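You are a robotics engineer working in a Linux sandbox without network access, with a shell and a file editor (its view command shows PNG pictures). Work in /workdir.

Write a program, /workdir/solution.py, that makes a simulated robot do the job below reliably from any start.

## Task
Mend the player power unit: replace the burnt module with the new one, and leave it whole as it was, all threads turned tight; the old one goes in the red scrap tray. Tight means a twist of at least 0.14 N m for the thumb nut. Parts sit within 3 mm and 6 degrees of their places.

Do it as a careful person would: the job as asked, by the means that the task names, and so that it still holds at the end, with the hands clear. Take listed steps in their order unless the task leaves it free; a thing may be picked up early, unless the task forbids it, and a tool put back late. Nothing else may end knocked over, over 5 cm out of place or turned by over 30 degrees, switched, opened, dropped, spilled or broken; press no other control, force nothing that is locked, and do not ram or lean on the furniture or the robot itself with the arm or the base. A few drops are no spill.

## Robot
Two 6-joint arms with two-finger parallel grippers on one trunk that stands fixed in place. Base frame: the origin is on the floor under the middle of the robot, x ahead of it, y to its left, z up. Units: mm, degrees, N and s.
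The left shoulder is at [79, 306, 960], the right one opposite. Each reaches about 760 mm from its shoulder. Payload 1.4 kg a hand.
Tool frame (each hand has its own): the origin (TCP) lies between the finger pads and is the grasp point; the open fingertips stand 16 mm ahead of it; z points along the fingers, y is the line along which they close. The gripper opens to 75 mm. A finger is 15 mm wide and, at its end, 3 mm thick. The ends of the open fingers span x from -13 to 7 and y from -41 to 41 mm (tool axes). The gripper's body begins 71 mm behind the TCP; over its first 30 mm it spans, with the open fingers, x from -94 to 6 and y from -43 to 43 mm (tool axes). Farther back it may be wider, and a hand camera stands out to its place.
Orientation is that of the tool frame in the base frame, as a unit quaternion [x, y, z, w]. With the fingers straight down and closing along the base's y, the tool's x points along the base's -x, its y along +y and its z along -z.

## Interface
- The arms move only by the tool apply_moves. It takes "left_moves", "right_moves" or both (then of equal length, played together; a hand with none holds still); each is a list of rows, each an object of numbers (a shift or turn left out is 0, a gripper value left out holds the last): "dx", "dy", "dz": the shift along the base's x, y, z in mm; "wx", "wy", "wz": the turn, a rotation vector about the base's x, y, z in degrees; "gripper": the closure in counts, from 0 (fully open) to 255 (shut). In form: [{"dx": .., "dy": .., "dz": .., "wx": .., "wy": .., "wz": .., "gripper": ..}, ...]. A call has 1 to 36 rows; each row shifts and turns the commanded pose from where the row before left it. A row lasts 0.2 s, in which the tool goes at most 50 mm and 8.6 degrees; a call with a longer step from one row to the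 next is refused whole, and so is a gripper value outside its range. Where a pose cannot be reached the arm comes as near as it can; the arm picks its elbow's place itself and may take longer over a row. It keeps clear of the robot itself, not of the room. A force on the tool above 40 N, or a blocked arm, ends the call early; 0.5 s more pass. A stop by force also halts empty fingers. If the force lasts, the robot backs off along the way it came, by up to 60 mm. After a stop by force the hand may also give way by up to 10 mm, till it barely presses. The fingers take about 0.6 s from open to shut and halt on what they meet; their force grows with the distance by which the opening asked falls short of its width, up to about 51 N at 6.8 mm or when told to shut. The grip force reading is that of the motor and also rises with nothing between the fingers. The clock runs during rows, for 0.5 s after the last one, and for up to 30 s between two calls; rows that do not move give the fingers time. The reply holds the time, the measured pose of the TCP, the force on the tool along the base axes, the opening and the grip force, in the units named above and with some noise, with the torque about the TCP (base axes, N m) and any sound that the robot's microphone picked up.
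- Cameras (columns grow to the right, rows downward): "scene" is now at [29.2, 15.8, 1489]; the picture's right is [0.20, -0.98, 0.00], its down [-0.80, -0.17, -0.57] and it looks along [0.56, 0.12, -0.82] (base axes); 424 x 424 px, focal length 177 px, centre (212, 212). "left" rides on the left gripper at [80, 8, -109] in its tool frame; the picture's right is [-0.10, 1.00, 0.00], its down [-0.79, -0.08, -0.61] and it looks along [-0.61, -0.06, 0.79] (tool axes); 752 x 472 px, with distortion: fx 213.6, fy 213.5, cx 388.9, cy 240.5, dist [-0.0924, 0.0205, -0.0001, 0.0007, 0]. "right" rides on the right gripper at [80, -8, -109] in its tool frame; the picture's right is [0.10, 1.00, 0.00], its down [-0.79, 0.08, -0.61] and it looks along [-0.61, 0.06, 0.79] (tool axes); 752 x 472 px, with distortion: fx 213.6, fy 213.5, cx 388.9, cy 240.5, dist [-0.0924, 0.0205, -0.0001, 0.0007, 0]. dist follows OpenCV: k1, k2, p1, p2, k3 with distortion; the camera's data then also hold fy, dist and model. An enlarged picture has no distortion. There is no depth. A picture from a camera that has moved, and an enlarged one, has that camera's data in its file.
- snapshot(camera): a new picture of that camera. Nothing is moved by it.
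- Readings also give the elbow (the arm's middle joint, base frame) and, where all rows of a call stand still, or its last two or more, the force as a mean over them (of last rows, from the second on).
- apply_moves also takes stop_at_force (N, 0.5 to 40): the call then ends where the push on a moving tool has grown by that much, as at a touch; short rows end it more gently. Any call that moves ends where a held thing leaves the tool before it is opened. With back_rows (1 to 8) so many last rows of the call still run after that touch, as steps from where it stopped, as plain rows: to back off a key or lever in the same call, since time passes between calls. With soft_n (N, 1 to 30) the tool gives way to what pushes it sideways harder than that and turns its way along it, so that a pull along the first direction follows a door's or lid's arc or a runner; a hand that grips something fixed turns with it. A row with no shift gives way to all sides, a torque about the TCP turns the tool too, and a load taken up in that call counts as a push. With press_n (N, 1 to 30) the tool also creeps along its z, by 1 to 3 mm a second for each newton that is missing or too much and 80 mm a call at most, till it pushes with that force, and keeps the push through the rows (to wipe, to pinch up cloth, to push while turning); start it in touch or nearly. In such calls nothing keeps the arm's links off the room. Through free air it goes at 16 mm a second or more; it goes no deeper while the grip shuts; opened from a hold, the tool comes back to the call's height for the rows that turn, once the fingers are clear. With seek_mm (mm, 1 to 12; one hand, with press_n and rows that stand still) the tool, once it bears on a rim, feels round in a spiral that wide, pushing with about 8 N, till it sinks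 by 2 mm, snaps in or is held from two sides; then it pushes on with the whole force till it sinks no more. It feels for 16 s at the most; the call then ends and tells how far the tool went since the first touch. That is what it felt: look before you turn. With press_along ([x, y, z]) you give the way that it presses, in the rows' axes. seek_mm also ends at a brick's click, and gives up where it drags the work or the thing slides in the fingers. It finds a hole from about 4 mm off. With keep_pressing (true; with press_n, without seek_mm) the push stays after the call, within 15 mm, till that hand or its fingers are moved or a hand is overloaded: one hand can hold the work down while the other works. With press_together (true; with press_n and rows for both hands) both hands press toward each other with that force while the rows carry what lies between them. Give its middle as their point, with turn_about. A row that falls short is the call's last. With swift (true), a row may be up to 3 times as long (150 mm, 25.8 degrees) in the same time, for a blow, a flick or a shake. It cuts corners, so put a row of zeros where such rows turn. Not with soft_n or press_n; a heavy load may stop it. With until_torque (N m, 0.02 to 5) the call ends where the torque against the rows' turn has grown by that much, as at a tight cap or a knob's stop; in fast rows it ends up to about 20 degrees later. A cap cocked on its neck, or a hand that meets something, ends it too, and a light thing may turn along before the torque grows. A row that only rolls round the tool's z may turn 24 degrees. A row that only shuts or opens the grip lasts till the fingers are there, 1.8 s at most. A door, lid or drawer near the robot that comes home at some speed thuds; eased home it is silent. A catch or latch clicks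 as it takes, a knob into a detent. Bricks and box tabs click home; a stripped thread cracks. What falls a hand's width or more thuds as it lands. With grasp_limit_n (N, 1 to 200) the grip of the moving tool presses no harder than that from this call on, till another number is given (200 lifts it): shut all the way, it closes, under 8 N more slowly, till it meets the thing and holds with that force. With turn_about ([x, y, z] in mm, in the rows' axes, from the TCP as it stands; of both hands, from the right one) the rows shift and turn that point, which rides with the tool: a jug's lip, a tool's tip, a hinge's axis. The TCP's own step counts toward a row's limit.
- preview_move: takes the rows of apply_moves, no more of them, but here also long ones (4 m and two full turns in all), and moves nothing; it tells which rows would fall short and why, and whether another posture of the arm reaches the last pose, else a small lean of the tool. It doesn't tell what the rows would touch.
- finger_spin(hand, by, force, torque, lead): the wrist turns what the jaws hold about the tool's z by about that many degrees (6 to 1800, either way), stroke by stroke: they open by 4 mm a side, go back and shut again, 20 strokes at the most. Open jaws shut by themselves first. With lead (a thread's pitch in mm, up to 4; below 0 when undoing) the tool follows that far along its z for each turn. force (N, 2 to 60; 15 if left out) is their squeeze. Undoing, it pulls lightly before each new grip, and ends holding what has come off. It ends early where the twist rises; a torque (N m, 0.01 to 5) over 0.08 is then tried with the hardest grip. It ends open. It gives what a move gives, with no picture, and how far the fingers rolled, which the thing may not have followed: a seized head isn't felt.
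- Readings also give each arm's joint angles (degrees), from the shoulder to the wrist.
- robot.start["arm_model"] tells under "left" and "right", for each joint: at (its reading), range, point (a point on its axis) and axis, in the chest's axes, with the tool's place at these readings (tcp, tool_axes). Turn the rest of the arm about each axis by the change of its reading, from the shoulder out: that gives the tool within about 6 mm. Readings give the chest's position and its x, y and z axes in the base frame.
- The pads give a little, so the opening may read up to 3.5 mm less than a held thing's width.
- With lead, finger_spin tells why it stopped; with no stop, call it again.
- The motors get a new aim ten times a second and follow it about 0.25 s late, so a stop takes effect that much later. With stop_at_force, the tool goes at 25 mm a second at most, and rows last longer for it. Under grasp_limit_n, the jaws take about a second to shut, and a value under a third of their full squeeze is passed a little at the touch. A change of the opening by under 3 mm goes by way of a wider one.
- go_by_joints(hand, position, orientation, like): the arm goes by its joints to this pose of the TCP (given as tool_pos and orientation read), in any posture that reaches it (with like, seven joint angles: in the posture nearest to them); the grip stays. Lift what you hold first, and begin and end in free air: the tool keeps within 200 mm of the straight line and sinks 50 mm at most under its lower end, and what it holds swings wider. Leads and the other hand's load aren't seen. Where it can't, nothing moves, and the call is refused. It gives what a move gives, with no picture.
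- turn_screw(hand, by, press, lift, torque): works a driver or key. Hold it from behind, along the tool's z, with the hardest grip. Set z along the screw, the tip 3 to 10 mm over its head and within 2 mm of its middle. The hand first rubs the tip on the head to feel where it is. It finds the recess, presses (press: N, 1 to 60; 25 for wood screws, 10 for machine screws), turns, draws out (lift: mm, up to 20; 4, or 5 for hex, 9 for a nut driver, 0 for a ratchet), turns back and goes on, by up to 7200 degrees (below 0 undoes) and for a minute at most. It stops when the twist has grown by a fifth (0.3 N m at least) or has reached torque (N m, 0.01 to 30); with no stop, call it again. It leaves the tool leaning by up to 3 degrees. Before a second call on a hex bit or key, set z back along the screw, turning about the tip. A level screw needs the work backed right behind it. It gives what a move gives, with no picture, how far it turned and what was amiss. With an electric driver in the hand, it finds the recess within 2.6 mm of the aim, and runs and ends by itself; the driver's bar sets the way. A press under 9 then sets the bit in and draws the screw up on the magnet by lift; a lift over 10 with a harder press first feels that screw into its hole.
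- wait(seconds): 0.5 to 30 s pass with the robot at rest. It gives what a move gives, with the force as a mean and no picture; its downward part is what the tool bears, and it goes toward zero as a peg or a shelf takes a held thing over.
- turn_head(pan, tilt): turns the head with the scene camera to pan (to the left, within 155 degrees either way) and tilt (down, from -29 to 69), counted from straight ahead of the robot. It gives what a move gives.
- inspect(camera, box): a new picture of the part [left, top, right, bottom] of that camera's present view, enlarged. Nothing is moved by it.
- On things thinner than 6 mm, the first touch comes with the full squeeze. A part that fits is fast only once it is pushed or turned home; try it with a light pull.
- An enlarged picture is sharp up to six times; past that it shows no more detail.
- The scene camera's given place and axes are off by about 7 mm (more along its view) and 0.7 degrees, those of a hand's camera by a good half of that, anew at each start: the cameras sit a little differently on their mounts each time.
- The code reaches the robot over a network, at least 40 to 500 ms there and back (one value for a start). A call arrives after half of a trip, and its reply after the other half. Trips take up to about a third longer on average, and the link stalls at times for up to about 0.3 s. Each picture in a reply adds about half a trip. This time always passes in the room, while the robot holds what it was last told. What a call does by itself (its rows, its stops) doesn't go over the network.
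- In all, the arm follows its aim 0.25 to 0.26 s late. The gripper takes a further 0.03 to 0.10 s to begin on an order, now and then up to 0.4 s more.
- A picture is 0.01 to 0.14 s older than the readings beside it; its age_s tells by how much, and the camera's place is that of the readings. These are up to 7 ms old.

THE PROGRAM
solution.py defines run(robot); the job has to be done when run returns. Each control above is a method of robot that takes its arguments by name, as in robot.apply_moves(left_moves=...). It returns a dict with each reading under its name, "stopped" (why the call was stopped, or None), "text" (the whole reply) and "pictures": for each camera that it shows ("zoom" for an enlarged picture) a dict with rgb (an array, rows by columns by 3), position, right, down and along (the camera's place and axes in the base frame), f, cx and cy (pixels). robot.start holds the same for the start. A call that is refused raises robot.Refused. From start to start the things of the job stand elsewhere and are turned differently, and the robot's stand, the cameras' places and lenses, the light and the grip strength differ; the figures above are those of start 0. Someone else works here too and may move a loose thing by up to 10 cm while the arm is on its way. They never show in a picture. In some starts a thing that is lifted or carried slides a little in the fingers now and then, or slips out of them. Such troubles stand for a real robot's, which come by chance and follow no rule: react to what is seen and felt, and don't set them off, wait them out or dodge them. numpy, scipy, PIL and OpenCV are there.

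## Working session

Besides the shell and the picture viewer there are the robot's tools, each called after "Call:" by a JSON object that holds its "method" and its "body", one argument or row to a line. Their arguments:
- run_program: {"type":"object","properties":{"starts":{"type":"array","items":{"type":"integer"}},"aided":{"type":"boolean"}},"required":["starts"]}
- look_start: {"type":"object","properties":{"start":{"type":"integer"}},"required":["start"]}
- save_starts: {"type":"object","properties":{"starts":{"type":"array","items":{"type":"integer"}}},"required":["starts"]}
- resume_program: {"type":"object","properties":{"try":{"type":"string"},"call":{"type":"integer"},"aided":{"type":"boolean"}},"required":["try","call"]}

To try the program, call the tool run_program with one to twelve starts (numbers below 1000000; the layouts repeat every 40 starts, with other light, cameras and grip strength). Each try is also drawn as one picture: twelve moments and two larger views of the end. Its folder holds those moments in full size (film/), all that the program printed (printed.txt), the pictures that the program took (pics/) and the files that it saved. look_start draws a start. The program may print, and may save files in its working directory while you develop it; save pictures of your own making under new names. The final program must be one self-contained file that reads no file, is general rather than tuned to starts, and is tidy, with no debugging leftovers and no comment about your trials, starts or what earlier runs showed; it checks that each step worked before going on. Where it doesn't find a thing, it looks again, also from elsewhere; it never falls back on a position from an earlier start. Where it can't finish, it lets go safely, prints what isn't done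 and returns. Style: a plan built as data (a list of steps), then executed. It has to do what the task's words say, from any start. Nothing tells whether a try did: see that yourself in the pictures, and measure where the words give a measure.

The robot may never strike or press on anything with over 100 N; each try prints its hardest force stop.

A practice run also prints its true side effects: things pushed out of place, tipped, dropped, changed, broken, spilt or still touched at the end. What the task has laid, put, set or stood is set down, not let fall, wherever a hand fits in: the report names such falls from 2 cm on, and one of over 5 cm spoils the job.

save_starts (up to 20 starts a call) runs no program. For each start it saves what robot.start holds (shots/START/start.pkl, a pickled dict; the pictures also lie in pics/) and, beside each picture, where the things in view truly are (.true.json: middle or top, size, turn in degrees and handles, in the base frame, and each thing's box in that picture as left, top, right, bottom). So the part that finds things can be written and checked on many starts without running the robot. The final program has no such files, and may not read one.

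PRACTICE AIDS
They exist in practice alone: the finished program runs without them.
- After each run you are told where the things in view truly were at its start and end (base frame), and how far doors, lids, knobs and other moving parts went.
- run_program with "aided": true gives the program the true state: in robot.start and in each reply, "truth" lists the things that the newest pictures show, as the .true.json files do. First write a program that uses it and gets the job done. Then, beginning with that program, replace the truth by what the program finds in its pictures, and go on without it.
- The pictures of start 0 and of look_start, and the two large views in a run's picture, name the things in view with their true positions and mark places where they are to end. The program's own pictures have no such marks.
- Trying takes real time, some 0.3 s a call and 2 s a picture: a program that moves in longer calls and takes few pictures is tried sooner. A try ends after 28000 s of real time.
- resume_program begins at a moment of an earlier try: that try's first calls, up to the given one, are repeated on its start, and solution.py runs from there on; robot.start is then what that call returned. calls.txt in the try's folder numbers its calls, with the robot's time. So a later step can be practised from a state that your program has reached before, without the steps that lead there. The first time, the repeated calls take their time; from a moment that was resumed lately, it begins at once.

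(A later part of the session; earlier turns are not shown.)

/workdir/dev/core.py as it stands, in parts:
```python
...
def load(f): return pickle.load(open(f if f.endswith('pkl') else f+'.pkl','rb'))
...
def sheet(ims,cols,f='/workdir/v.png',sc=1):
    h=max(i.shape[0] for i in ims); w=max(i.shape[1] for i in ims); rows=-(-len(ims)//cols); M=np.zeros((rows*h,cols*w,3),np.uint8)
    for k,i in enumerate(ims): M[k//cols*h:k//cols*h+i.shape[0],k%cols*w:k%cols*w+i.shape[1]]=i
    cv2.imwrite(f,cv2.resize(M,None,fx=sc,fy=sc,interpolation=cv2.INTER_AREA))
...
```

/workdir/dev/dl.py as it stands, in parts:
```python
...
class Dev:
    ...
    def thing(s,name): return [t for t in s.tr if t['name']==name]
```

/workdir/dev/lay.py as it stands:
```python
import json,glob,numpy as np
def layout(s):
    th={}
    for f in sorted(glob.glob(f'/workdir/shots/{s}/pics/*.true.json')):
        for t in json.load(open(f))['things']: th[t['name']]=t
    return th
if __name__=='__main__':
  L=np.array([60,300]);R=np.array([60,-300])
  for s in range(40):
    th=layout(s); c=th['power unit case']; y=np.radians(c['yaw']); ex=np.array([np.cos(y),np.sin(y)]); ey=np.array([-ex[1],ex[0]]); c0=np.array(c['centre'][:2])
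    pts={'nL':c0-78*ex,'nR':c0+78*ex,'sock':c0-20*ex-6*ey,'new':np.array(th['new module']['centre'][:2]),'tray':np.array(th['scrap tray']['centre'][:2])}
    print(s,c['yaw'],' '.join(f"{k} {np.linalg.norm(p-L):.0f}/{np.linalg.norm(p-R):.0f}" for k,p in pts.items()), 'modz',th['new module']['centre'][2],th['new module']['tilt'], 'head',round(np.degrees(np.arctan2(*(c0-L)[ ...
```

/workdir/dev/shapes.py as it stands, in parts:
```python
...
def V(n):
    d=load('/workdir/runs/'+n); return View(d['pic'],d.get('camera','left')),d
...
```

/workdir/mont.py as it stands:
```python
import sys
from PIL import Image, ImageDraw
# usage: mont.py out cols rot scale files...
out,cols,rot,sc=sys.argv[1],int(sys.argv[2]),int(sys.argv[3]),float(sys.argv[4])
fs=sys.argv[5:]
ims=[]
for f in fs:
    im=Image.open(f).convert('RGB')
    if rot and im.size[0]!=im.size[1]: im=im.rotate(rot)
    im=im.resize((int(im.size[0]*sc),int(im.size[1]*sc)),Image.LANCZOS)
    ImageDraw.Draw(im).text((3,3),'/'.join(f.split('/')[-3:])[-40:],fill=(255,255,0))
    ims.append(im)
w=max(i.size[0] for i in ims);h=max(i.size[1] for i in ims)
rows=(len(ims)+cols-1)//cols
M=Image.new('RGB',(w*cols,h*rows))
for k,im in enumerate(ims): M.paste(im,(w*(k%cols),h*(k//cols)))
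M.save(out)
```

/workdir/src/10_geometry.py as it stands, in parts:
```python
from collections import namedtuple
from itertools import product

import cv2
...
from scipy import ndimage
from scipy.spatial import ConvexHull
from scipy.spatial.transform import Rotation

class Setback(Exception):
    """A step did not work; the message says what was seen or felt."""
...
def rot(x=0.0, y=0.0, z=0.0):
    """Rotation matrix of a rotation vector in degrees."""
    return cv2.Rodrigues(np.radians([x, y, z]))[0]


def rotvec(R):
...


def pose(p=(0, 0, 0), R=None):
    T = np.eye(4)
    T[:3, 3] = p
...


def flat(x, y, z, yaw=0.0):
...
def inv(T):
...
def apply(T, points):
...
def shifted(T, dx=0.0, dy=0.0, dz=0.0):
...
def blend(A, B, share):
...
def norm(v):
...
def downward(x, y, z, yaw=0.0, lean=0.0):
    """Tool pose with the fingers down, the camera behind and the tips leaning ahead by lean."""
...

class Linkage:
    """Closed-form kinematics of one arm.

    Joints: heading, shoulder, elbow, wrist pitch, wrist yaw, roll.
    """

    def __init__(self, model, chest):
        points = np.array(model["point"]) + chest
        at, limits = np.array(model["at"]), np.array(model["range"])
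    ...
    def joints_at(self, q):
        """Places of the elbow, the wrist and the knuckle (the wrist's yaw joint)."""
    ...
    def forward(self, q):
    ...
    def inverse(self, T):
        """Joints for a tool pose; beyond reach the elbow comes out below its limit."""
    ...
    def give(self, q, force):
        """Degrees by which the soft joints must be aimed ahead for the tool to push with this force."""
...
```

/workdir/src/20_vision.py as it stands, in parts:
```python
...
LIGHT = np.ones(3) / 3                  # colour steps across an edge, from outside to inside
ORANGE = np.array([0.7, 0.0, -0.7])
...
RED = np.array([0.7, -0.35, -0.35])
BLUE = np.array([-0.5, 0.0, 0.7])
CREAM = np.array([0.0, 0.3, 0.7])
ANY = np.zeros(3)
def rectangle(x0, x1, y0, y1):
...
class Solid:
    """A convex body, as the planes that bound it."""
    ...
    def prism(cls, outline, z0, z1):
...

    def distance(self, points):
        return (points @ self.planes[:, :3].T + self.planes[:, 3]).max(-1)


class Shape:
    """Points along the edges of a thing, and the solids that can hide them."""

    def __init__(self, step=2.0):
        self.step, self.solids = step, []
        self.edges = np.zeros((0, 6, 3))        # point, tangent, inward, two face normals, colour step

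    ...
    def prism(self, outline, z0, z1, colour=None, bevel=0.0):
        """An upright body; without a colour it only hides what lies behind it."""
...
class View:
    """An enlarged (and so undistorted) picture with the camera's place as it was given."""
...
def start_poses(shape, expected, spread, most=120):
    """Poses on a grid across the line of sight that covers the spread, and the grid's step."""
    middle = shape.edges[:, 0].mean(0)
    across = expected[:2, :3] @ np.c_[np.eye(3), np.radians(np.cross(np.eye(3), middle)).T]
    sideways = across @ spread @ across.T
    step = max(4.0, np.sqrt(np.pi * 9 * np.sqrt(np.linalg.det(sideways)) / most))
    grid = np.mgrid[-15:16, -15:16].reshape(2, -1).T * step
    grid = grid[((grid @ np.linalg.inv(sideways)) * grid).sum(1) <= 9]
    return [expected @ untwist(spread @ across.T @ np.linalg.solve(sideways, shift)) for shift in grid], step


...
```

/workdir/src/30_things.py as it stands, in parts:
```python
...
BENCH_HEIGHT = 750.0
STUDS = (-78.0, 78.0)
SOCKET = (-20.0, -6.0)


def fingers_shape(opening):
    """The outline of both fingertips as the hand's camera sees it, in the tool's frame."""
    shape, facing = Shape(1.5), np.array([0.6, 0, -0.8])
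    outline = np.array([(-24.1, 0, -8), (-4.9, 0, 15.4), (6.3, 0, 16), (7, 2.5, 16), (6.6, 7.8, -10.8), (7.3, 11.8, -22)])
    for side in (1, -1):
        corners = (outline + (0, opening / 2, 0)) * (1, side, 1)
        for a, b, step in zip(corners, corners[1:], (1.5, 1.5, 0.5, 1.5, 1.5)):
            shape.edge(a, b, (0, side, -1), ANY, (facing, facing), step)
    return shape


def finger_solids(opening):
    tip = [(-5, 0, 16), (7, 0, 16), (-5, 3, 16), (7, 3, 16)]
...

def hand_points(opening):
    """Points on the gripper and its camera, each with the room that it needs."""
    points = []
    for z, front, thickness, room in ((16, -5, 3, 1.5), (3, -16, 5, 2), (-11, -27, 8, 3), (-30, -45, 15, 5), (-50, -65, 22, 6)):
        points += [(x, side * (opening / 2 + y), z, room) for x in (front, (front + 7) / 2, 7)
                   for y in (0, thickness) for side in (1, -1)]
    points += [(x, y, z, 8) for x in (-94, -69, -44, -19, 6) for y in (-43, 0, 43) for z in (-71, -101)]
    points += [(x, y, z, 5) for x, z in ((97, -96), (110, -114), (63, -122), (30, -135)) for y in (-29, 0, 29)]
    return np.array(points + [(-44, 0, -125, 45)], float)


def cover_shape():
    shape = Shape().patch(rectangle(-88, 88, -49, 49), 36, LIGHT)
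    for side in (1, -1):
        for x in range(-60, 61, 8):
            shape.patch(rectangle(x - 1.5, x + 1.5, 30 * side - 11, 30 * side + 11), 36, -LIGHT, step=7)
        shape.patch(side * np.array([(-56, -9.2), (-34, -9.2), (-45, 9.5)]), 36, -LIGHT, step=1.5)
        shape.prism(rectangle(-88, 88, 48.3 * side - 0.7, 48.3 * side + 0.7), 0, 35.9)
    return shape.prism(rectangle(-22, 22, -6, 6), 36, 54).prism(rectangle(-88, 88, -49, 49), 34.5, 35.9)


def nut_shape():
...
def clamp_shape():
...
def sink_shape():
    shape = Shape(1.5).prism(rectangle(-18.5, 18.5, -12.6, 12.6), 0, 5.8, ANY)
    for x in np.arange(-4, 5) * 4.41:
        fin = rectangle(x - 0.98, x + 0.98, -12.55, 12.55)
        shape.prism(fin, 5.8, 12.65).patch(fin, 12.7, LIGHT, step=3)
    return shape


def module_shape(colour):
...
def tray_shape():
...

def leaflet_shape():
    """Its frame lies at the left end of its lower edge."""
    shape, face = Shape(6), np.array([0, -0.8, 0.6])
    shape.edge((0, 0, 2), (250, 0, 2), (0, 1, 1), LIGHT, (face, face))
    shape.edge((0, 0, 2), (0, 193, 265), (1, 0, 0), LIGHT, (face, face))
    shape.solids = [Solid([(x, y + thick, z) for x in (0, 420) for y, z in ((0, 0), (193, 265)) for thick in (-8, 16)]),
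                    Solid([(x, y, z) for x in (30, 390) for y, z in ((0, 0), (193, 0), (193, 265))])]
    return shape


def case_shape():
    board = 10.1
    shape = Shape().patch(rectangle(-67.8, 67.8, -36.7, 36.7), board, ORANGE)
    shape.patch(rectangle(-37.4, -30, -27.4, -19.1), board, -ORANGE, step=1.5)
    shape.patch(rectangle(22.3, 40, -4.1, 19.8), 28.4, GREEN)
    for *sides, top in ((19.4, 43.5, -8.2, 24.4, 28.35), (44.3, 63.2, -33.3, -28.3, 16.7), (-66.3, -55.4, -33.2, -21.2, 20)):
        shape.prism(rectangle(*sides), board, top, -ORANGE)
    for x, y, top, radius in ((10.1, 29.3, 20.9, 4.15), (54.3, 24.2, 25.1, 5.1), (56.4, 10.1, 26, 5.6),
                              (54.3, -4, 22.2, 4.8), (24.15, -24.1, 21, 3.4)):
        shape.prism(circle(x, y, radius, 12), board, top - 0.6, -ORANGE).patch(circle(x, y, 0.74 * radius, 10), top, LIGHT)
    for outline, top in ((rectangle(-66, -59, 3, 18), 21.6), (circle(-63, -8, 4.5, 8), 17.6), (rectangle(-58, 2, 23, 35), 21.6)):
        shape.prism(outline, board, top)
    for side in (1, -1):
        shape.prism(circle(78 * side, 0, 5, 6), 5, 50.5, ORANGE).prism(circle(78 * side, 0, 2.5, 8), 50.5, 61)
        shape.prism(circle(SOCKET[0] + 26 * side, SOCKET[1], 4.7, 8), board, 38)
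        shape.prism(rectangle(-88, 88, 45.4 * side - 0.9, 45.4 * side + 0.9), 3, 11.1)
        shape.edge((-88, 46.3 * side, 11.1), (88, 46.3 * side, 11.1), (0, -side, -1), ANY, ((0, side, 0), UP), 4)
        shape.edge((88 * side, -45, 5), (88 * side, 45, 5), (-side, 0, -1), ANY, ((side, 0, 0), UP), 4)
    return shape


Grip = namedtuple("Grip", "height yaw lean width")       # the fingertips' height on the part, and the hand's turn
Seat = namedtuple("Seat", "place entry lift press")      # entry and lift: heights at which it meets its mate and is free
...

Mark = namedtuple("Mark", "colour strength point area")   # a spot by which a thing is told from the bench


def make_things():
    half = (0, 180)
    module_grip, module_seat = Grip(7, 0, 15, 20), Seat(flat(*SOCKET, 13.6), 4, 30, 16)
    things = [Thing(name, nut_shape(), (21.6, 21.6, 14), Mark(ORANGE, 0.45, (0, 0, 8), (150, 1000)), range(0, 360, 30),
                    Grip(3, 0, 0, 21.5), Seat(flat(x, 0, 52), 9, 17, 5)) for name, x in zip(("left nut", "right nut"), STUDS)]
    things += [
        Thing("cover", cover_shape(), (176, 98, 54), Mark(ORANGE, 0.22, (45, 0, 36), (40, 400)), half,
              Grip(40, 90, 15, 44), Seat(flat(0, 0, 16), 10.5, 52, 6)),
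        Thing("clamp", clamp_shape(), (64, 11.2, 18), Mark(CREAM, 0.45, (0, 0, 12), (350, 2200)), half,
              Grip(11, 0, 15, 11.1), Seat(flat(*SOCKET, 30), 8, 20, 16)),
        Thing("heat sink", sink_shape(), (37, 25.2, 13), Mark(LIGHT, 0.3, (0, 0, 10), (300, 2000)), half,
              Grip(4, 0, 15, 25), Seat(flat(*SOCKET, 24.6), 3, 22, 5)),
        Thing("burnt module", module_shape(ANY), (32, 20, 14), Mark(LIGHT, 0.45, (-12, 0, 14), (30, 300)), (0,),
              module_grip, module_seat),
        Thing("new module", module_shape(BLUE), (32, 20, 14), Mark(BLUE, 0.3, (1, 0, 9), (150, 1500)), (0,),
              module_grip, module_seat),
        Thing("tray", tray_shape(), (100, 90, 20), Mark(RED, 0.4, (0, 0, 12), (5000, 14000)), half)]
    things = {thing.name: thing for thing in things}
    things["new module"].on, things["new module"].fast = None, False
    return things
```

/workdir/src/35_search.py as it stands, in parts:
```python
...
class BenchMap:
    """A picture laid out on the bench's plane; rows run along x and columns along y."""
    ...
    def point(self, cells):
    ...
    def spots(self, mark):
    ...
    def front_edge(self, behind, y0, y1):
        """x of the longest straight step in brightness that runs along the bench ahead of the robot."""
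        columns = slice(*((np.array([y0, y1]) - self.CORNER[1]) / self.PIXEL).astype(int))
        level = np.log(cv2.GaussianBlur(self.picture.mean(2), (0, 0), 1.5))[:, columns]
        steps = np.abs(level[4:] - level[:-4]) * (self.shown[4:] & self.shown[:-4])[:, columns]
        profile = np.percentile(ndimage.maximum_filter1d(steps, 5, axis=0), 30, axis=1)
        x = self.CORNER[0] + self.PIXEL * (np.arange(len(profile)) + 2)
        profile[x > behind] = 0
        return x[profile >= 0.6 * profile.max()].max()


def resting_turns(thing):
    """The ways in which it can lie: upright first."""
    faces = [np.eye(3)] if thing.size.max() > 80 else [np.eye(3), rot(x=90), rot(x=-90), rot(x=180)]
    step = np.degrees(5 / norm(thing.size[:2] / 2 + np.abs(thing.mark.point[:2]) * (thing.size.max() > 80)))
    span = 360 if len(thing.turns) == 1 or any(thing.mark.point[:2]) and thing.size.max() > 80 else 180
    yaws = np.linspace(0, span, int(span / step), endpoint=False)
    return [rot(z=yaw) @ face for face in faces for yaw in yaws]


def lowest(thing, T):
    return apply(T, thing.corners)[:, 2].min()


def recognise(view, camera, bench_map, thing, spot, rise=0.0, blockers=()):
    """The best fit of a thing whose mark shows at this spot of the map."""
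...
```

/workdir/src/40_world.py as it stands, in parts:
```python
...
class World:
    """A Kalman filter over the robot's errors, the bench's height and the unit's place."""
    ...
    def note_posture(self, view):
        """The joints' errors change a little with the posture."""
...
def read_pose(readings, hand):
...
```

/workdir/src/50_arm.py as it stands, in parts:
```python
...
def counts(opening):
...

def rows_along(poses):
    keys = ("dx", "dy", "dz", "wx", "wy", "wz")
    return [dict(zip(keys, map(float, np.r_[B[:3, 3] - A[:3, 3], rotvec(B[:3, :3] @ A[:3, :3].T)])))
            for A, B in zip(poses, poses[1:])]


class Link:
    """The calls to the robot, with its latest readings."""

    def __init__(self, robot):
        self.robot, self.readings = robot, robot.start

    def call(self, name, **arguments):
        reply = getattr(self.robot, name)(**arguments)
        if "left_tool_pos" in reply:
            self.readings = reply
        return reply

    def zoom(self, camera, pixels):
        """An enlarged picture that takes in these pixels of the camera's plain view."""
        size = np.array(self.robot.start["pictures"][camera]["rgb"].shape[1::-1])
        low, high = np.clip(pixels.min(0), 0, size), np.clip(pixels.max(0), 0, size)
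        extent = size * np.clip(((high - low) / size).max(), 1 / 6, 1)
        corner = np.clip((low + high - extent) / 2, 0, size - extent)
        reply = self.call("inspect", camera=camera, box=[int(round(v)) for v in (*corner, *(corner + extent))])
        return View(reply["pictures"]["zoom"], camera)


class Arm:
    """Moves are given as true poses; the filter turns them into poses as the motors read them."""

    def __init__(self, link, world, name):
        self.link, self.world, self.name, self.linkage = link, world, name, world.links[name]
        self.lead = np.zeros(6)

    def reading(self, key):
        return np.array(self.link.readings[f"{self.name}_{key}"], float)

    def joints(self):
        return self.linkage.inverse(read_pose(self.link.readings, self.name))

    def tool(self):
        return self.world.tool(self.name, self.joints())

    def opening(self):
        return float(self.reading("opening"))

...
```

View /workdir/v.png

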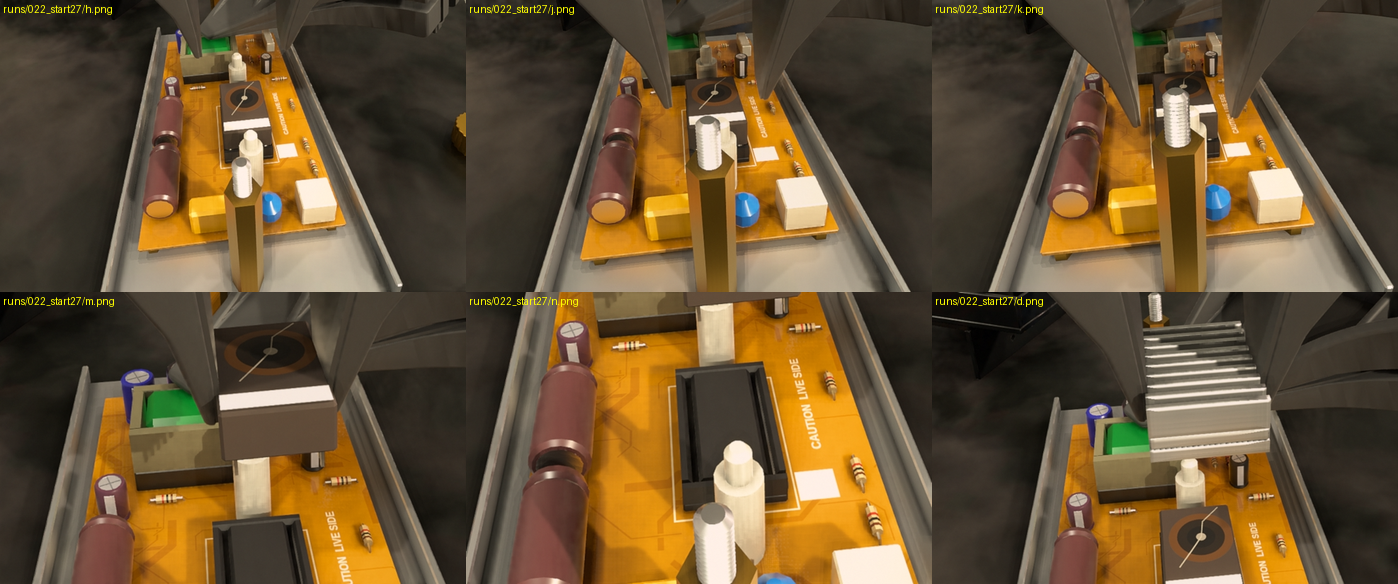

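```bash
cd /workdir; grep -n -A16 "def stroke" dev/dl2.py | cut -c1-220; grep -v "thumb\|case" runs/012_start27/printed.txt | cut -c1-170 | sed -n '4,12p;17,19p'; python3 - <<'E'
import pickle,sys
sys.path.insert(0,'dev')
from core import *
from lay import layout
for s in (0,5,17,33):
    d=load(f'shots/{s}/start.pkl'); print(d['left_tool_pos'],d['right_tool_pos'],d['head pan, tilt'],list(d['pictures']), layout(s).get('parts pad',{}).get('centre'))
w=World(d); print(w.links['left'].low,w.links['left'].high,w.links['left'].hand)
print(list(d))
E
python3 mont.py v.png 4 0 0.8 runs/015_start{3,25}/s{0,2,3}.png runs/015_start{9,33}/s0.png
```

```text
71:def stroke(d,p,y0,y1,dz,grip=19.5):
72-    A=arc(d,p,y0,y1,dz); B=arc(d,np.array(p)+[0,0,dz],y1,y0)
73-    rows=[{'gripper':G(grip)}]+rows_between(A)+[{'dx':0},{'gripper':G(31)}]+rows_between(B)
74-    return d.upd(d.r.apply_moves(left_moves=rows,swift=True))
6.4 tcp in unit [-78.69  -0.19  68.38] [ -0.73   0.02 -29.79] |  t 17.2 left [422.1, 369.8, 818.8] rv [ -3.8   0.1 -97.4] F [0.5, -0.7, 0.0] M [0.0, -0.02, 0.0] op 30.9 0
6.5 tcp in unit [-77.21   1.36  71.47] [  0.14   0.2  -29.85] |  t 25.0 left [424.1, 369.0, 821.8] rv [ -2.9  -0.3 -97.5] F [2.0, 0.1, 0.2] M [0.0, -0.02, 0.04] op 31.1 0
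5.6 tcp in unit [-79.31   0.41  71.43] [  0.    -0.02 -30.01] |  t 31.5 left [422.5, 370.6, 821.8] rv [ -3.1  -0.4 -97.7] F [0.9, -0.9, 0.3] M [0.02, 0.01, -0.02] op 31.0
6.1 tcp in unit [-77.24   0.75  71.14] [ -0.12   0.15 -29.69] |  t 37.8 left [423.5, 368.8, 821.5] rv [ -3.1  -0.1 -97.4] F [0.6, -0.9, 0.9] M [0.02, 0.01, 0.0] op 30.9 0
e-1_3 score 0.68 innov [-0.18  0.48 -0.26  0.01  0.   -0.01]
8.5 tcp in unit [-77.62   0.34  70.35] [  0.18   0.12 -30.15] |  t 47.7 left [423.2, 368.6, 820.9] rv [ -2.9  -0.4 -97.8] F [1.8, 0.3, -0.3] M [-0.02, 0.02, 0.02] op 30.6
6.0 tcp in unit [-78.08  -0.23  72.74] [ -0.14  -0.24 -29.93] |  t 54.0 left [422.5, 368.8, 823.4] rv [ -3.4  -0.5 -97.6] F [1.2, -0.1, 0.0] M [-0.01, 0.0, 0.0] op 31.1 0
6.3 tcp in unit [-77.45   1.93  74.78] [ -0.07   0.08 -29.92] |  t 61.1 left [424.7, 369.0, 825.4] rv [ -3.1  -0.3 -97.6] F [1.2, 0.6, 0.0] M [0.03, 0.04, 0.01] op 31.2 0
6.1 tcp in unit [-77.81   0.42  74.  ] [  0.12   0.21 -29.99] |  t 68.1 left [423.2, 368.8, 824.6] rv [ -2.9  -0.3 -97.7] F [1.5, 0.5, -0.2] M [0.01, 0.02, 0.0] op 31.2 0
5.2 tcp in unit [-78.37   0.11  76.03] [ -0.03  -0.01 -29.86] |  t 96.0 left [422.7, 369.0, 826.7] rv [ -3.1  -0.4 -97.5] F [1.2, -0.7, -0.3] M [-0.01, -0.01, 0.0] op 30.
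e-1_11 score 0.7 innov [ 0.1  -0.52  0.17 -0.01  0.01 -0.11]
 tcp in unit [-78.24  -0.29  74.41] [  0.19  -0.13 -30.49] |  t 100.8 left [422.3, 369.2, 824.9] rv [ -3.   -0.6 -98.1] F [0.9, -0.1, -0.1] M [0.01, 0.01, 0.03] op 21.0 1
[331.0, 400.4, 974.7] [271.7, -12.6, 974.6] [11.8, 55.0] ['scene', 'right', 'left'] [615.0, -105.0, 754.0]
[314.1, 240.0, 976.1] [270.7, -37.2, 974.6] [6.3, 62.0] ['scene', 'right', 'left'] [465.0, -55.0, 754.0]
[362.4, 237.0, 974.6] [308.5, -125.5, 975.1] [-8.9, 50.9] ['scene', 'right', 'left'] [565.0, -155.0, 754.0]
[290.4, 163.9, 1003.2] [309.6, -124.6, 973.5] [0.8, 54.9] ['scene', 'right', 'left'] [613.0, -133.0, 754.0]
[-173.  -88.    2.  -88.  -88. -118.] [148. 118. 175.  88.  88. 118.] [ 43.93  -0.01 166.26]
['stopped', 'text', 't', 'left_tool_pos', 'left_orientation', 'left_contact_force', 'left_ft_torque', 'left_opening', 'left_gripper_force', 'left_joint angles', 'left_elbow', 'right_tool_pos', 'right_orientation', 'right_contact_force', 'right_ft_torque', 'right_opening', 'right_gripper_force', 'right_joint angles', 'right_elbow', 'chest position', 'chest axes', 'head pan, tilt', 'pictures', 'arm_model']
```

View /workdir/v.png

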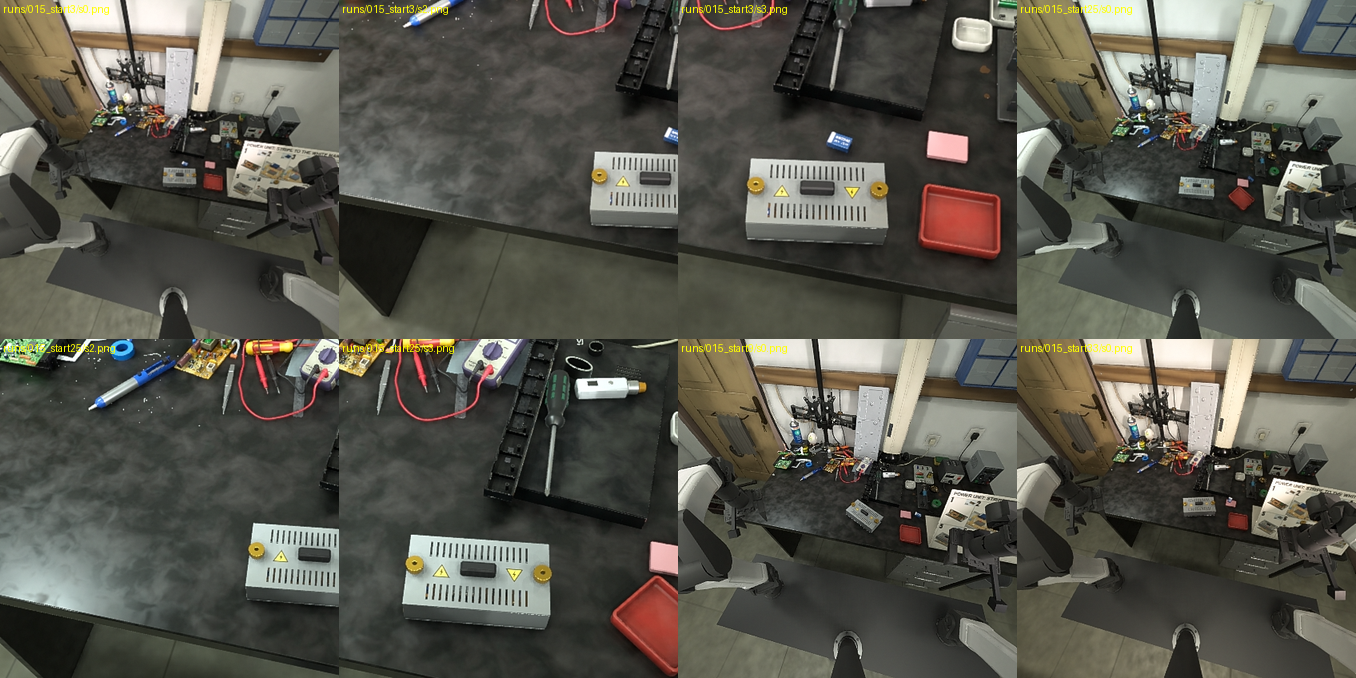

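```bash
cd /workdir; cat dev/shapes.py | head -12 | cut -c1-200; cat > dev/t23.py <<'E'
from shapes import *
from lay import layout
ims=[]
for s in (3,9,25,34,15,16):
    v,d=V(f'015_start{s}/s0'); v.camera='scene'; bm=BenchMap(v,v.given,750.)
    im=np.uint8(bm.picture-20)[::-1,::-1,::-1][40:380,380:800].copy(); ims.append(im); print(s,layout(s).get('parts pad',{}).get('centre'))
sheet(ims,3,sc=1)
E
cd dev; python3 t23.py
```

```text
from core import *
def module_p(P,colour=0):
    col=(BLUE,ANY)[colour]
    sh=Shape(1.5).prism(octagon(P['x'],P['y'],P['cut']),P['z0'],14,col,P['bev'])
    sh.patch(rectangle(P['s0'],P['s1'],-P['sy'],P['sy']),14.02,LIGHT)
    return sh
MOD=dict(x=16,y=10,cut=.8,z0=4,bev=.6,s0=-14.7,s1=-9.7,sy=9.5)
def clamp_p(P):
    sh=Shape(1.5).prism(stadium(P['c'],P['r']),P['zb'],P['zt'],CREAM)
    for side in (1,-1): sh.prism(circle(side*P['c'],0,P['rs'],12),0,P['zb'],CREAM)
    return sh.prism(octagon(P['kx'],P['ky'],.8),P['zt']-1,P['kz'],CREAM,.6)
CL=dict(c=26,r=5.5,zb=8.5,zt=12,rs=5.3,kx=13.5,ky=5.5,kz=18)
3 [615.0, -105.0, 754.0]
9 [565.0, -205.0, 754.0]
25 [514.0, -204.0, 754.0]
34 [665.0, -55.0, 754.0]
15 [528.0, -51.0, 754.0]
16 [615.0, -155.0, 754.0]
```

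View /workdir/v.png

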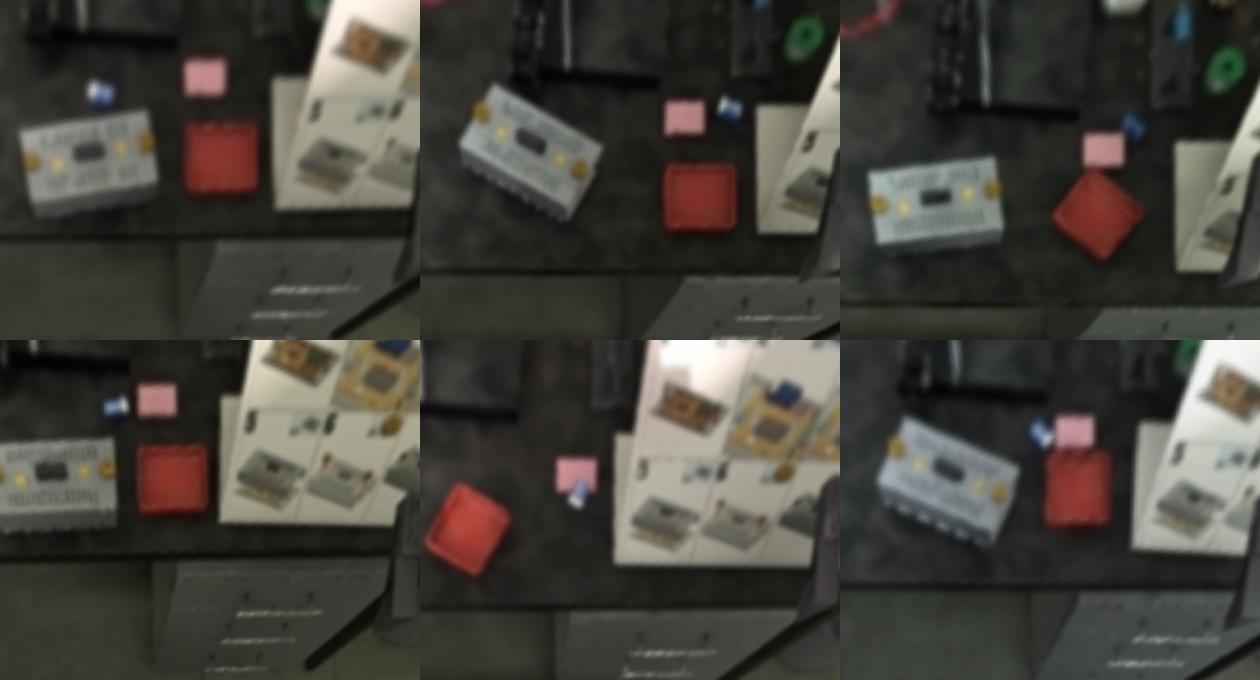

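```bash
cd /workdir; python3 - <<'E'
import re
def sub(f,a,b,n=1):
    s=open(f).read(); assert a in s,(f,a); open(f,'w').write(s.replace(a,b,n))
f='src/10_geometry.py'
sub(f,'from itertools import product\n','from functools import lru_cache\nfrom itertools import islice, product\n')
sub(f,'from scipy.spatial import ConvexHull\n','from scipy.spatial import ConvexHull, distance\n')
f='src/20_vision.py'
sub(f,'''
    def distance(self, points):
        return (points @ self.planes[:, :3].T + self.planes[:, 3]).max(-1)
''','')
sub(f,'step = max(4.0, np.sqrt','step = max(shape.grain, np.sqrt')
sub(f,'''    def __init__(self, step=2.0):
        self.step, self.solids = step, []''','''    def __init__(self, step=2.0, grain=4.0):
        self.step, self.solids = step, []
        self.grain = grain                      # a fit finds its way from about this far off''')
f='src/30_things.py'
s=open(f).read()
a=s.index('def hand_points'); b=s.index('def cover_shape')
s=s[:a]+'''@lru_cache
def hand_points(opening):
    """Points on the gripper and its camera, each with the room that it needs."""
    points = []
    for z in (16, 9, 2, -5, -12, -21, -30, -40, -50):
        front, thickness, room = (np.interp(-z, (-16, 11, 50), v) for v in ((-5, -27, -65), (3, 8, 22), (1, 2, 6)))
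        points += [(x, side * (opening / 2 + y), z, room) for x in np.linspace(front, 7, 2 + int(-front / 11))
                   for y in (0, thickness) for side in (1, -1)]
    points += [(x, y, z, 8) for x in (-94, -69, -44, -19, 6) for y in (-43, 0, 43) for z in (-71, -101)]
    points += [(x, y, z, 5) for x, z in ((97, -96), (110, -114), (63, -122), (30, -135)) for y in (-29, 0, 29)]
    return np.array(points + [(-44, 0, -125, 45)], float)


'''+s[b:]
s=s.replace('''        shape.prism(rectangle(-88, 88, 48.3 * side - 0.7, 48.3 * side + 0.7), 0, 35.9)
''','').replace('rectangle(-88, 88, -49, 49), 34.5, 35.9)','rectangle(-88, 88, -49, 49), 0, 35.9)')
s=s.replace('shape = Shape(1.5).prism(rectangle(-18.5','shape = Shape(1.5, grain=2).prism(rectangle(-18.5')
a=s.index('def leaflet_shape'); b=s.index('def case_shape')
s=s[:a]+'''def pad_shape():
    return Shape(2).prism(rectangle(-28, 28, -22, 22), 0, 9, RED)


def leaflet_solid():
    """The leaflet on its stand, from the near left corner of its foot."""
    return Solid([(x, y, z) for y in (-420, 0) for x, z in ((-8, 0), (205, 0), (185, 270), (205, 270))])


'''+s[b:]
s=s.replace('''    return shape


Grip =''','''    return shape.prism(rectangle(-88, 88, -44, 44), 0, 4.5).prism(rectangle(-67, 67, -36, 36), 4.5, board - 0.3)


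Grip =''')
a=s.index('Grip = namedtuple')
s=s[:a]+'''Mark = namedtuple("Mark", "colour strength point area")  # a spot by which a thing is told from the bench
Grip = namedtuple("Grip", "depth yaw lean width")        # the pinch's depth under the top, and the hand's turn
Seat = namedtuple("Seat", "place entry lift press")      # entry and lift: heights at which it meets its mate and is free


class Thing:
    """A loose thing: how it looks, how it is held, where it belongs and where it is believed to be."""

    def __init__(self, name, shape, size, mark, turns, grip=None, seat=None):
        self.name, self.shape, self.size = name, shape, np.array(size, float)
        self.mark, self.grip, self.seat = mark, grip, seat
        self.turns = turns                  # yaws that make no difference to it
        self.corners = np.array(list(product((-0.5, 0.5), (-0.5, 0.5), (0, 1)))) * size
        self.middle = self.corners.mean(0)
        self.solids = shape.solids if name == "cover" else [Solid(self.corners)]
        steps = [np.linspace(-0.5, 0.5, int(length // 20) + 2) for length in size[:2]]
        self.outline = np.array(list(product(*steps, (0, 1)))) * size
        self.on, self.place = ("unit", seat.place) if seat else (None, None)
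        self.seen_by = None                 # the hand whose camera gave its place

    def grip_pose(self, turn=0, lean=None):
        """The tool's pose in the thing's frame for the usual grip."""
        depth, yaw, usual_lean, _ = self.grip
        return downward(0, 0, self.size[2] - depth, yaw + turn, usual_lean if lean is None else lean) @ PINCH


def make_things():
    half, round_about = (0, 180), range(0, 360, 30)
    module = (32, 20, 14)
    module_grip, module_seat = Grip(3.5, 0, 15, 20), Seat(flat(*SOCKET, 13.6), 4, 30, 16)
    things = [Thing(name, nut_shape(), (21.6, 21.6, 14), Mark(ORANGE, 0.45, (0, 0, 8), (150, 1200)), round_about,
                    Grip(6, 0, 0, 21.5), Seat(flat(x, 0, 52), 9, 17, 5)) for name, x in zip(NUTS, STUDS)]
    things += [
        Thing("cover", cover_shape(), (176, 98, 54), Mark(ORANGE, 0.22, (45, 0, 36), (40, 400)), half,
              Grip(8, 90, 15, 44), Seat(flat(0, 0, 16), 10.5, 52, 6)),
        Thing("clamp", clamp_shape(), (64, 11.2, 18), Mark(CREAM, 0.45, (0, 0, 12), (350, 2600)), half,
              Grip(3, 0, 15, 11.1), Seat(flat(*SOCKET, 30), 8, 20, 16)),
        Thing("heat sink", sink_shape(), (37, 25.2, 13), Mark(LIGHT, 0.3, (0, 0, 10), (300, 2400)), half,
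              Grip(4, 0, 15, 25), Seat(flat(*SOCKET, 24.6), 3, 22, 5)),
        Thing("burnt module", module_shape(ANY), module, Mark(LIGHT, 0.45, (-12, 0, 14), (30, 300)), (0,),
              module_grip, module_seat),
        Thing("new module", module_shape(BLUE), module, Mark(-ORANGE, 0.35, (1, 0, 9), (150, 2000)), (0,),
              module_grip, module_seat),
        Thing("tray", tray_shape(), (100, 90, 20), Mark(RED, 0.4, (0, 0, 12), (5000, 14000)), half),
        Thing("pad", pad_shape(), (56, 44, 9), Mark(LIGHT, 0.5, (0, 0, 7), (1800, 4500)), half)]
    things = {thing.name: thing for thing in things}
    things["new module"].on = None
    return things
'''
s=s.replace('''STUDS = (-78.0, 78.0)
SOCKET = (-20.0, -6.0)
''','''NUTS = ("left nut", "right nut")
STUDS = (-78.0, 78.0)
SOCKET = (-20.0, -6.0)
TRANSFORMER = (32.0, 8.0, 28.4)
PINCH = flat(0, 0, -11)                 # from the middle of the fingertips' pads to the TCP
''')
open(f,'w').write(s)
f='src/35_search.py'
sub(f,'''        return x[profile >= 0.6 * profile.max()].max()
''','''        return x[profile >= 0.6 * profile.max()].max()

    def paper_corner(self, edge, right_of):
        """The near left corner of a big pale thing that stands behind the edge, if there is one."""
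        points, level = self.point(np.moveaxis(np.indices(self.SIZE), 0, -1)), self.picture.min(2)
        strip = self.shown & (points[..., 0] > edge) & (points[..., 0] < edge + 200)
        pale = strip & (points[..., 1] < right_of) & (level > 1.5 * np.percentile(level[strip], 25))
        pale &= level > 0.75 * self.picture.max(2)
        labels, _ = ndimage.label(ndimage.binary_opening(pale, np.ones((9, 9))))
        areas = np.bincount(labels.ravel(), minlength=2)[1:] * self.PIXEL ** 2
        if areas.max() < 6000:
            return None
        x, y, _ = points[labels == areas.argmax() + 1].T
        return np.percentile(x, 0.5), np.percentile(y, 99.5)
''')
f='src/50_arm.py'
s=open(f).read()
a=s.index('class Link')
s=s[:a]+'''class Link:
    """The calls to the robot, with its latest readings and what it has heard."""

    def __init__(self, robot):
        self.robot, self.readings, self.heard = robot, robot.start, ""

    def call(self, name, **arguments):
        try:
            reply = getattr(self.robot, name)(**arguments)
        except self.robot.Refused as refusal:
            raise Setback(f"{name} was refused: {refusal}") from refusal
        if "left_tool_pos" in reply:
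            self.readings = reply
        self.heard += "".join(line for line in reply["text"].splitlines() if line.startswith("heard"))
        return reply

    def zoom(self, camera, pixels):
        """An enlarged picture that takes in these pixels of the camera's plain view."""
        size = np.array(self.robot.start["pictures"][camera]["rgb"].shape[1::-1])
        low, high = np.clip(pixels.min(0), 0, size), np.clip(pixels.max(0), 0, size)
        extent = size * np.clip(((high - low) / size).max(), 1 / 6, 1)
        corner = np.clip((low + high - extent) / 2, 0, size - extent)
        reply = self.call("inspect", camera=camera, box=[int(round(v)) for v in (*corner, *(corner + extent))])
        return View(reply["pictures"]["zoom"], camera)


JOINT_SLACK = np.array([0.18, 0.35, 0.3, 0.3, 0.3, 0.25])       # degrees by which friction holds a joint back


class Arm:
    """Moves are given as true poses; the filter turns them into poses as the motors read them."""

    def __init__(self, link, world, name):
        self.link, self.world, self.name, self.linkage = link, world, name, world.links[name]
        self.slack, self.lead = np.zeros((2, 6))        # how far the aim is ahead: for friction, and to push

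    def reading(self, key):
        return np.array(self.link.readings[f"{self.name}_{key}"], float)

    def joints(self):
        return self.linkage.inverse(read_pose(self.link.readings, self.name))

    def tool(self):
        return self.world.tool(self.name, self.joints())

    def opening(self):
        return float(self.reading("opening"))

    def joints_for(self, T):
        return self.linkage.inverse(T) - self.world.state[World.JOINTS[self.name]]

    def margin(self, T):
        return self.linkage.margin(self.joints_for(T))

    def heading(self, point):
        """The direction in which the arm points to reach this point."""
        x, y = np.asarray(point)[:2] - self.linkage.base[:2]
        return np.degrees(np.arctan2(y, x))

    def body(self, T, opening):
        """Balls (x, y, z, radius) that stand for the hand and the forearm at a tool pose."""
        hand = hand_points(round(opening))
        elbow, wrist, knuckle = self.linkage.joints_at(self.linkage.inverse(T))
        links = np.r_[np.linspace(elbow, wrist, 8), [knuckle]]
        return np.r_[np.c_[apply(T, hand[:, :3]), hand[:, 3]], np.c_[links, np.full(len(links), 38)]]

    def follow(self, path, force=(0, 0, 0), opening=None, **options):
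        """A row for each item of the path: a pose to pass, or an opening that the fingers go to.

        The aim ends so far ahead that the tool pushes with force. Raises Setback at an early stop.
        """
        q = self.joints()
        aim, rows, lead = self.linkage.forward(q + self.slack + self.lead), [], self.lead
        for count, item in enumerate(path, 1):
            if np.isscalar(item):
                rows.append({"gripper": counts(item)})
                continue
            before, q = q, self.joints_for(item)
            self.slack = np.clip(self.slack + 8 * (q - before), -JOINT_SLACK, JOINT_SLACK)
            self.lead = lead + (self.linkage.give(q, force) - lead) * count / len(path)
            last, aim = aim, self.linkage.forward(q + self.slack + self.lead)
            rows.append(row_between(last, aim))
        if opening is not None:
            rows[0]["gripper"] = counts(opening)
        for first in range(0, len(rows), 36):
            self.call("apply_moves", **{self.name + "_moves": rows[first:first + 36]}, **options)

    def call(self, name, **arguments):
        reply = self.link.call(name, **arguments)
        if reply["stopped"]:
            self.slack, self.lead = np.zeros((2, 6))
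            raise Setback(f"the {self.name} arm {reply['stopped']}")
        return reply

    def grip(self, opening):
        self.follow([opening])
        return self.opening()

    def line(self, T, step=12.0, rows=1, **options):
        start = self.tool()
        count = max(rows, int(norm(T[:3, 3] - start[:3, 3]) / step) + 1, int(norm(rotvec(inv(start) @ T)) / 5) + 1)
        self.follow([blend(start, T, (i + 1) / count) for i in range(count)], **options)

    def shift(self, dx=0.0, dy=0.0, dz=0.0, **options):
        self.line(shifted(self.tool(), dx, dy, dz), **options)

    def push(self, down, **options):
        """Push straight down with this force; below zero, pull up."""
        self.line(self.tool(), rows=3, force=(0, 0, -down), **options)

    def settle(self, T, tolerance=0.7):
        """Go there, with small moves after it till the readings agree."""
        self.line(T, rows=2)
        for _ in range(3):
            miss = T[:3, 3] - self.tool()[:3, 3]
            if norm(miss[:2]) < tolerance and abs(miss[2]) < 1.5 * tolerance:
                break
            self.line(blend(self.tool(), T, 0.85))

    def sink(self, depth):
        """Aim lower by depth; gives how much of that the tool did not go."""
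        goal = shifted(self.tool(), dz=-depth)
        self.line(goal, step=3)
        return self.tool()[2, 3] - goal[2, 3]

    def sweep(self, A, B, step=50.0, turn=18.0):
        """Poses on a way that keeps within reach: the knuckle goes round the base, the wrist by its joints."""
        ends = []
        for T in (A, B):
            q = self.linkage.inverse(T)
            knuckle = self.linkage.joints_at(q)[2] - self.linkage.base
            ends.append(np.r_[q[0], np.hypot(*knuckle[:2]), knuckle[2], q[1:4].sum(), q[4:]])
        change = np.abs(ends[1] - ends[0])
        length = norm([np.radians(change[0]) * max(ends[0][1], ends[1][1]), change[1], change[2]])
        count = int(np.ceil(max(length / step, (change[0] + change[3:].sum()) / turn, 1)))
        poses = []
        for share in np.r_[(np.arange(count) + 0.5) / count, 1]:
            heading, radius, z, pitch, yaw, roll = ends[0] + share * (ends[1] - ends[0])
            R = rot(z=heading) @ rot(y=pitch) @ rot(x=yaw) @ rot(z=roll)
            poses.append(pose(self.linkage.base + rot(z=heading) @ (radius, 0, z) + R @ self.linkage.hand, R))
        return poses

    def raised(self, T, level, inward=0.0):
        """The pose at another height, drawn toward the base by inward and as much more as the reach needs."""
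        outward = rot(z=self.heading(T[:3, 3]))[:, 0]
        poses = [shifted(T, *(-outward[:2] * back), level - T[2, 3]) for back in np.arange(inward, inward + 200, 8)]
        return next((P for P in poses if self.margin(P) > 1.5), poses[0])

    def look(self, points):
        """An enlarged picture that takes in these points of the room."""
        lens = self.link.robot.start["pictures"][self.name]
        seen = apply(inv(self.tool() @ self.world.mounts[self.name]), points)
        rays = seen[:, :2] / np.maximum(seen[:, 2:], 20)
        square = np.minimum((rays ** 2).sum(1, keepdims=True), 4)
        rays *= 1 + lens["dist"][0] * square + lens["dist"][1] * square ** 2
        view = self.link.zoom(self.name, rays * lens["f"] + (lens["cx"], lens["cy"]))
        self.world.note_posture(view)
        return view
'''
a=s.index('def rows_along'); b=s.index('class Link')
s=s[:a]+'''def row_between(A, B):
    values = np.r_[B[:3, 3] - A[:3, 3], rotvec(B[:3, :3] @ A[:3, :3].T)]
    return dict(zip(("dx", "dy", "dz", "wx", "wy", "wz"), map(float, values)))


'''+s[b:]
open(f,'w').write(s)
E
cat > dev/t24.py <<'E'
from shapes import *
from lay import layout
th=make_things()
for s in (3,9,25,34,15,16,33,36):
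    v,d=V(f'015_start{s}/s0'); v.camera='scene'; bm=BenchMap(v,v.given,750.); tr=layout(s); u=tr['power unit case']['centre']; p=np.array(tr['parts pad']['centre'] if 'parts pad' in tr else (665,-5,0))
    e=bm.front_edge(u[0]-40,100,480); c=bm.paper_corner(e,u[1]-120)
    v,d=V(f'015_start{s}/s1'); v.camera='scene'; bm=BenchMap(v,v.given,750.); out=[]
    for n in ('pad','new module'):
        m=th[n]; sp=[q for q in bm.spots(m.mark) if q[0]<e+300]; fs=sorted((recognise(v,v.given,bm,m,q) for q in sp),key=merit)[::-1]
        out.append([(round(f.score,2),(v.given@f.pose)[:3,3].round(0)) for f in fs[:2]])
    print(s,p,'edge',e-p[0],'corner',None if c is None else (np.array(c)-p[:2]).round(0),*out)
E
cd dev; python3 t24.py
```

```text
3 [ 615. -105.  754.] edge -221.5 corner [-186. -116.] [(np.float64(0.5), array([ 615., -113.,  748.]))] [(np.float64(0.79), array([583.,  37., 759.]))]
9 [ 565. -205.  754.] edge -221.0 corner [-174. -110.] [] []
25 [ 514. -204.  754.] edge -219.5 corner [-182. -110.] [] []
34 [665. -55. 754.] edge -246.0 corner [-201.  -88.] [(np.float64(0.69), array([643., -49., 758.]))] [(np.float64(1.0), array([630.,  16., 750.])), (np.float64(1.0), array([622.,  16., 760.]))]
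15 [528. -51. 754.] edge -182.5 corner [-127.  -52.] [(np.float64(0.55), array([532., -49., 762.])), (np.float64(0.3), array([452., 103., 773.]))] []
16 [ 615. -155.  754.] edge -232.0 corner [-194.  -96.] [(np.float64(0.38), array([ 580., -152.,  778.]))] [(np.float64(0.99), array([ 581., -109.,  761.])), (np.float64(0.63), array([ 596., -109.,  748.]))]
33 [ 613. -133.  754.] edge -204.5 corner [-170. -126.] [(np.float64(0.56), array([ 630., -132.,  747.]))] [(np.float64(0.76), array([ 646., -128.,  754.]))]
36 [665  -5   0] edge -229.5 corner [-189. -144.] [(np.float64(0.52), array([653., -44., 753.])), (np.float64(0.26), array([564., -27., 775.]))] [(np.float64(0.95), array([638., 109., 756.]))]
```

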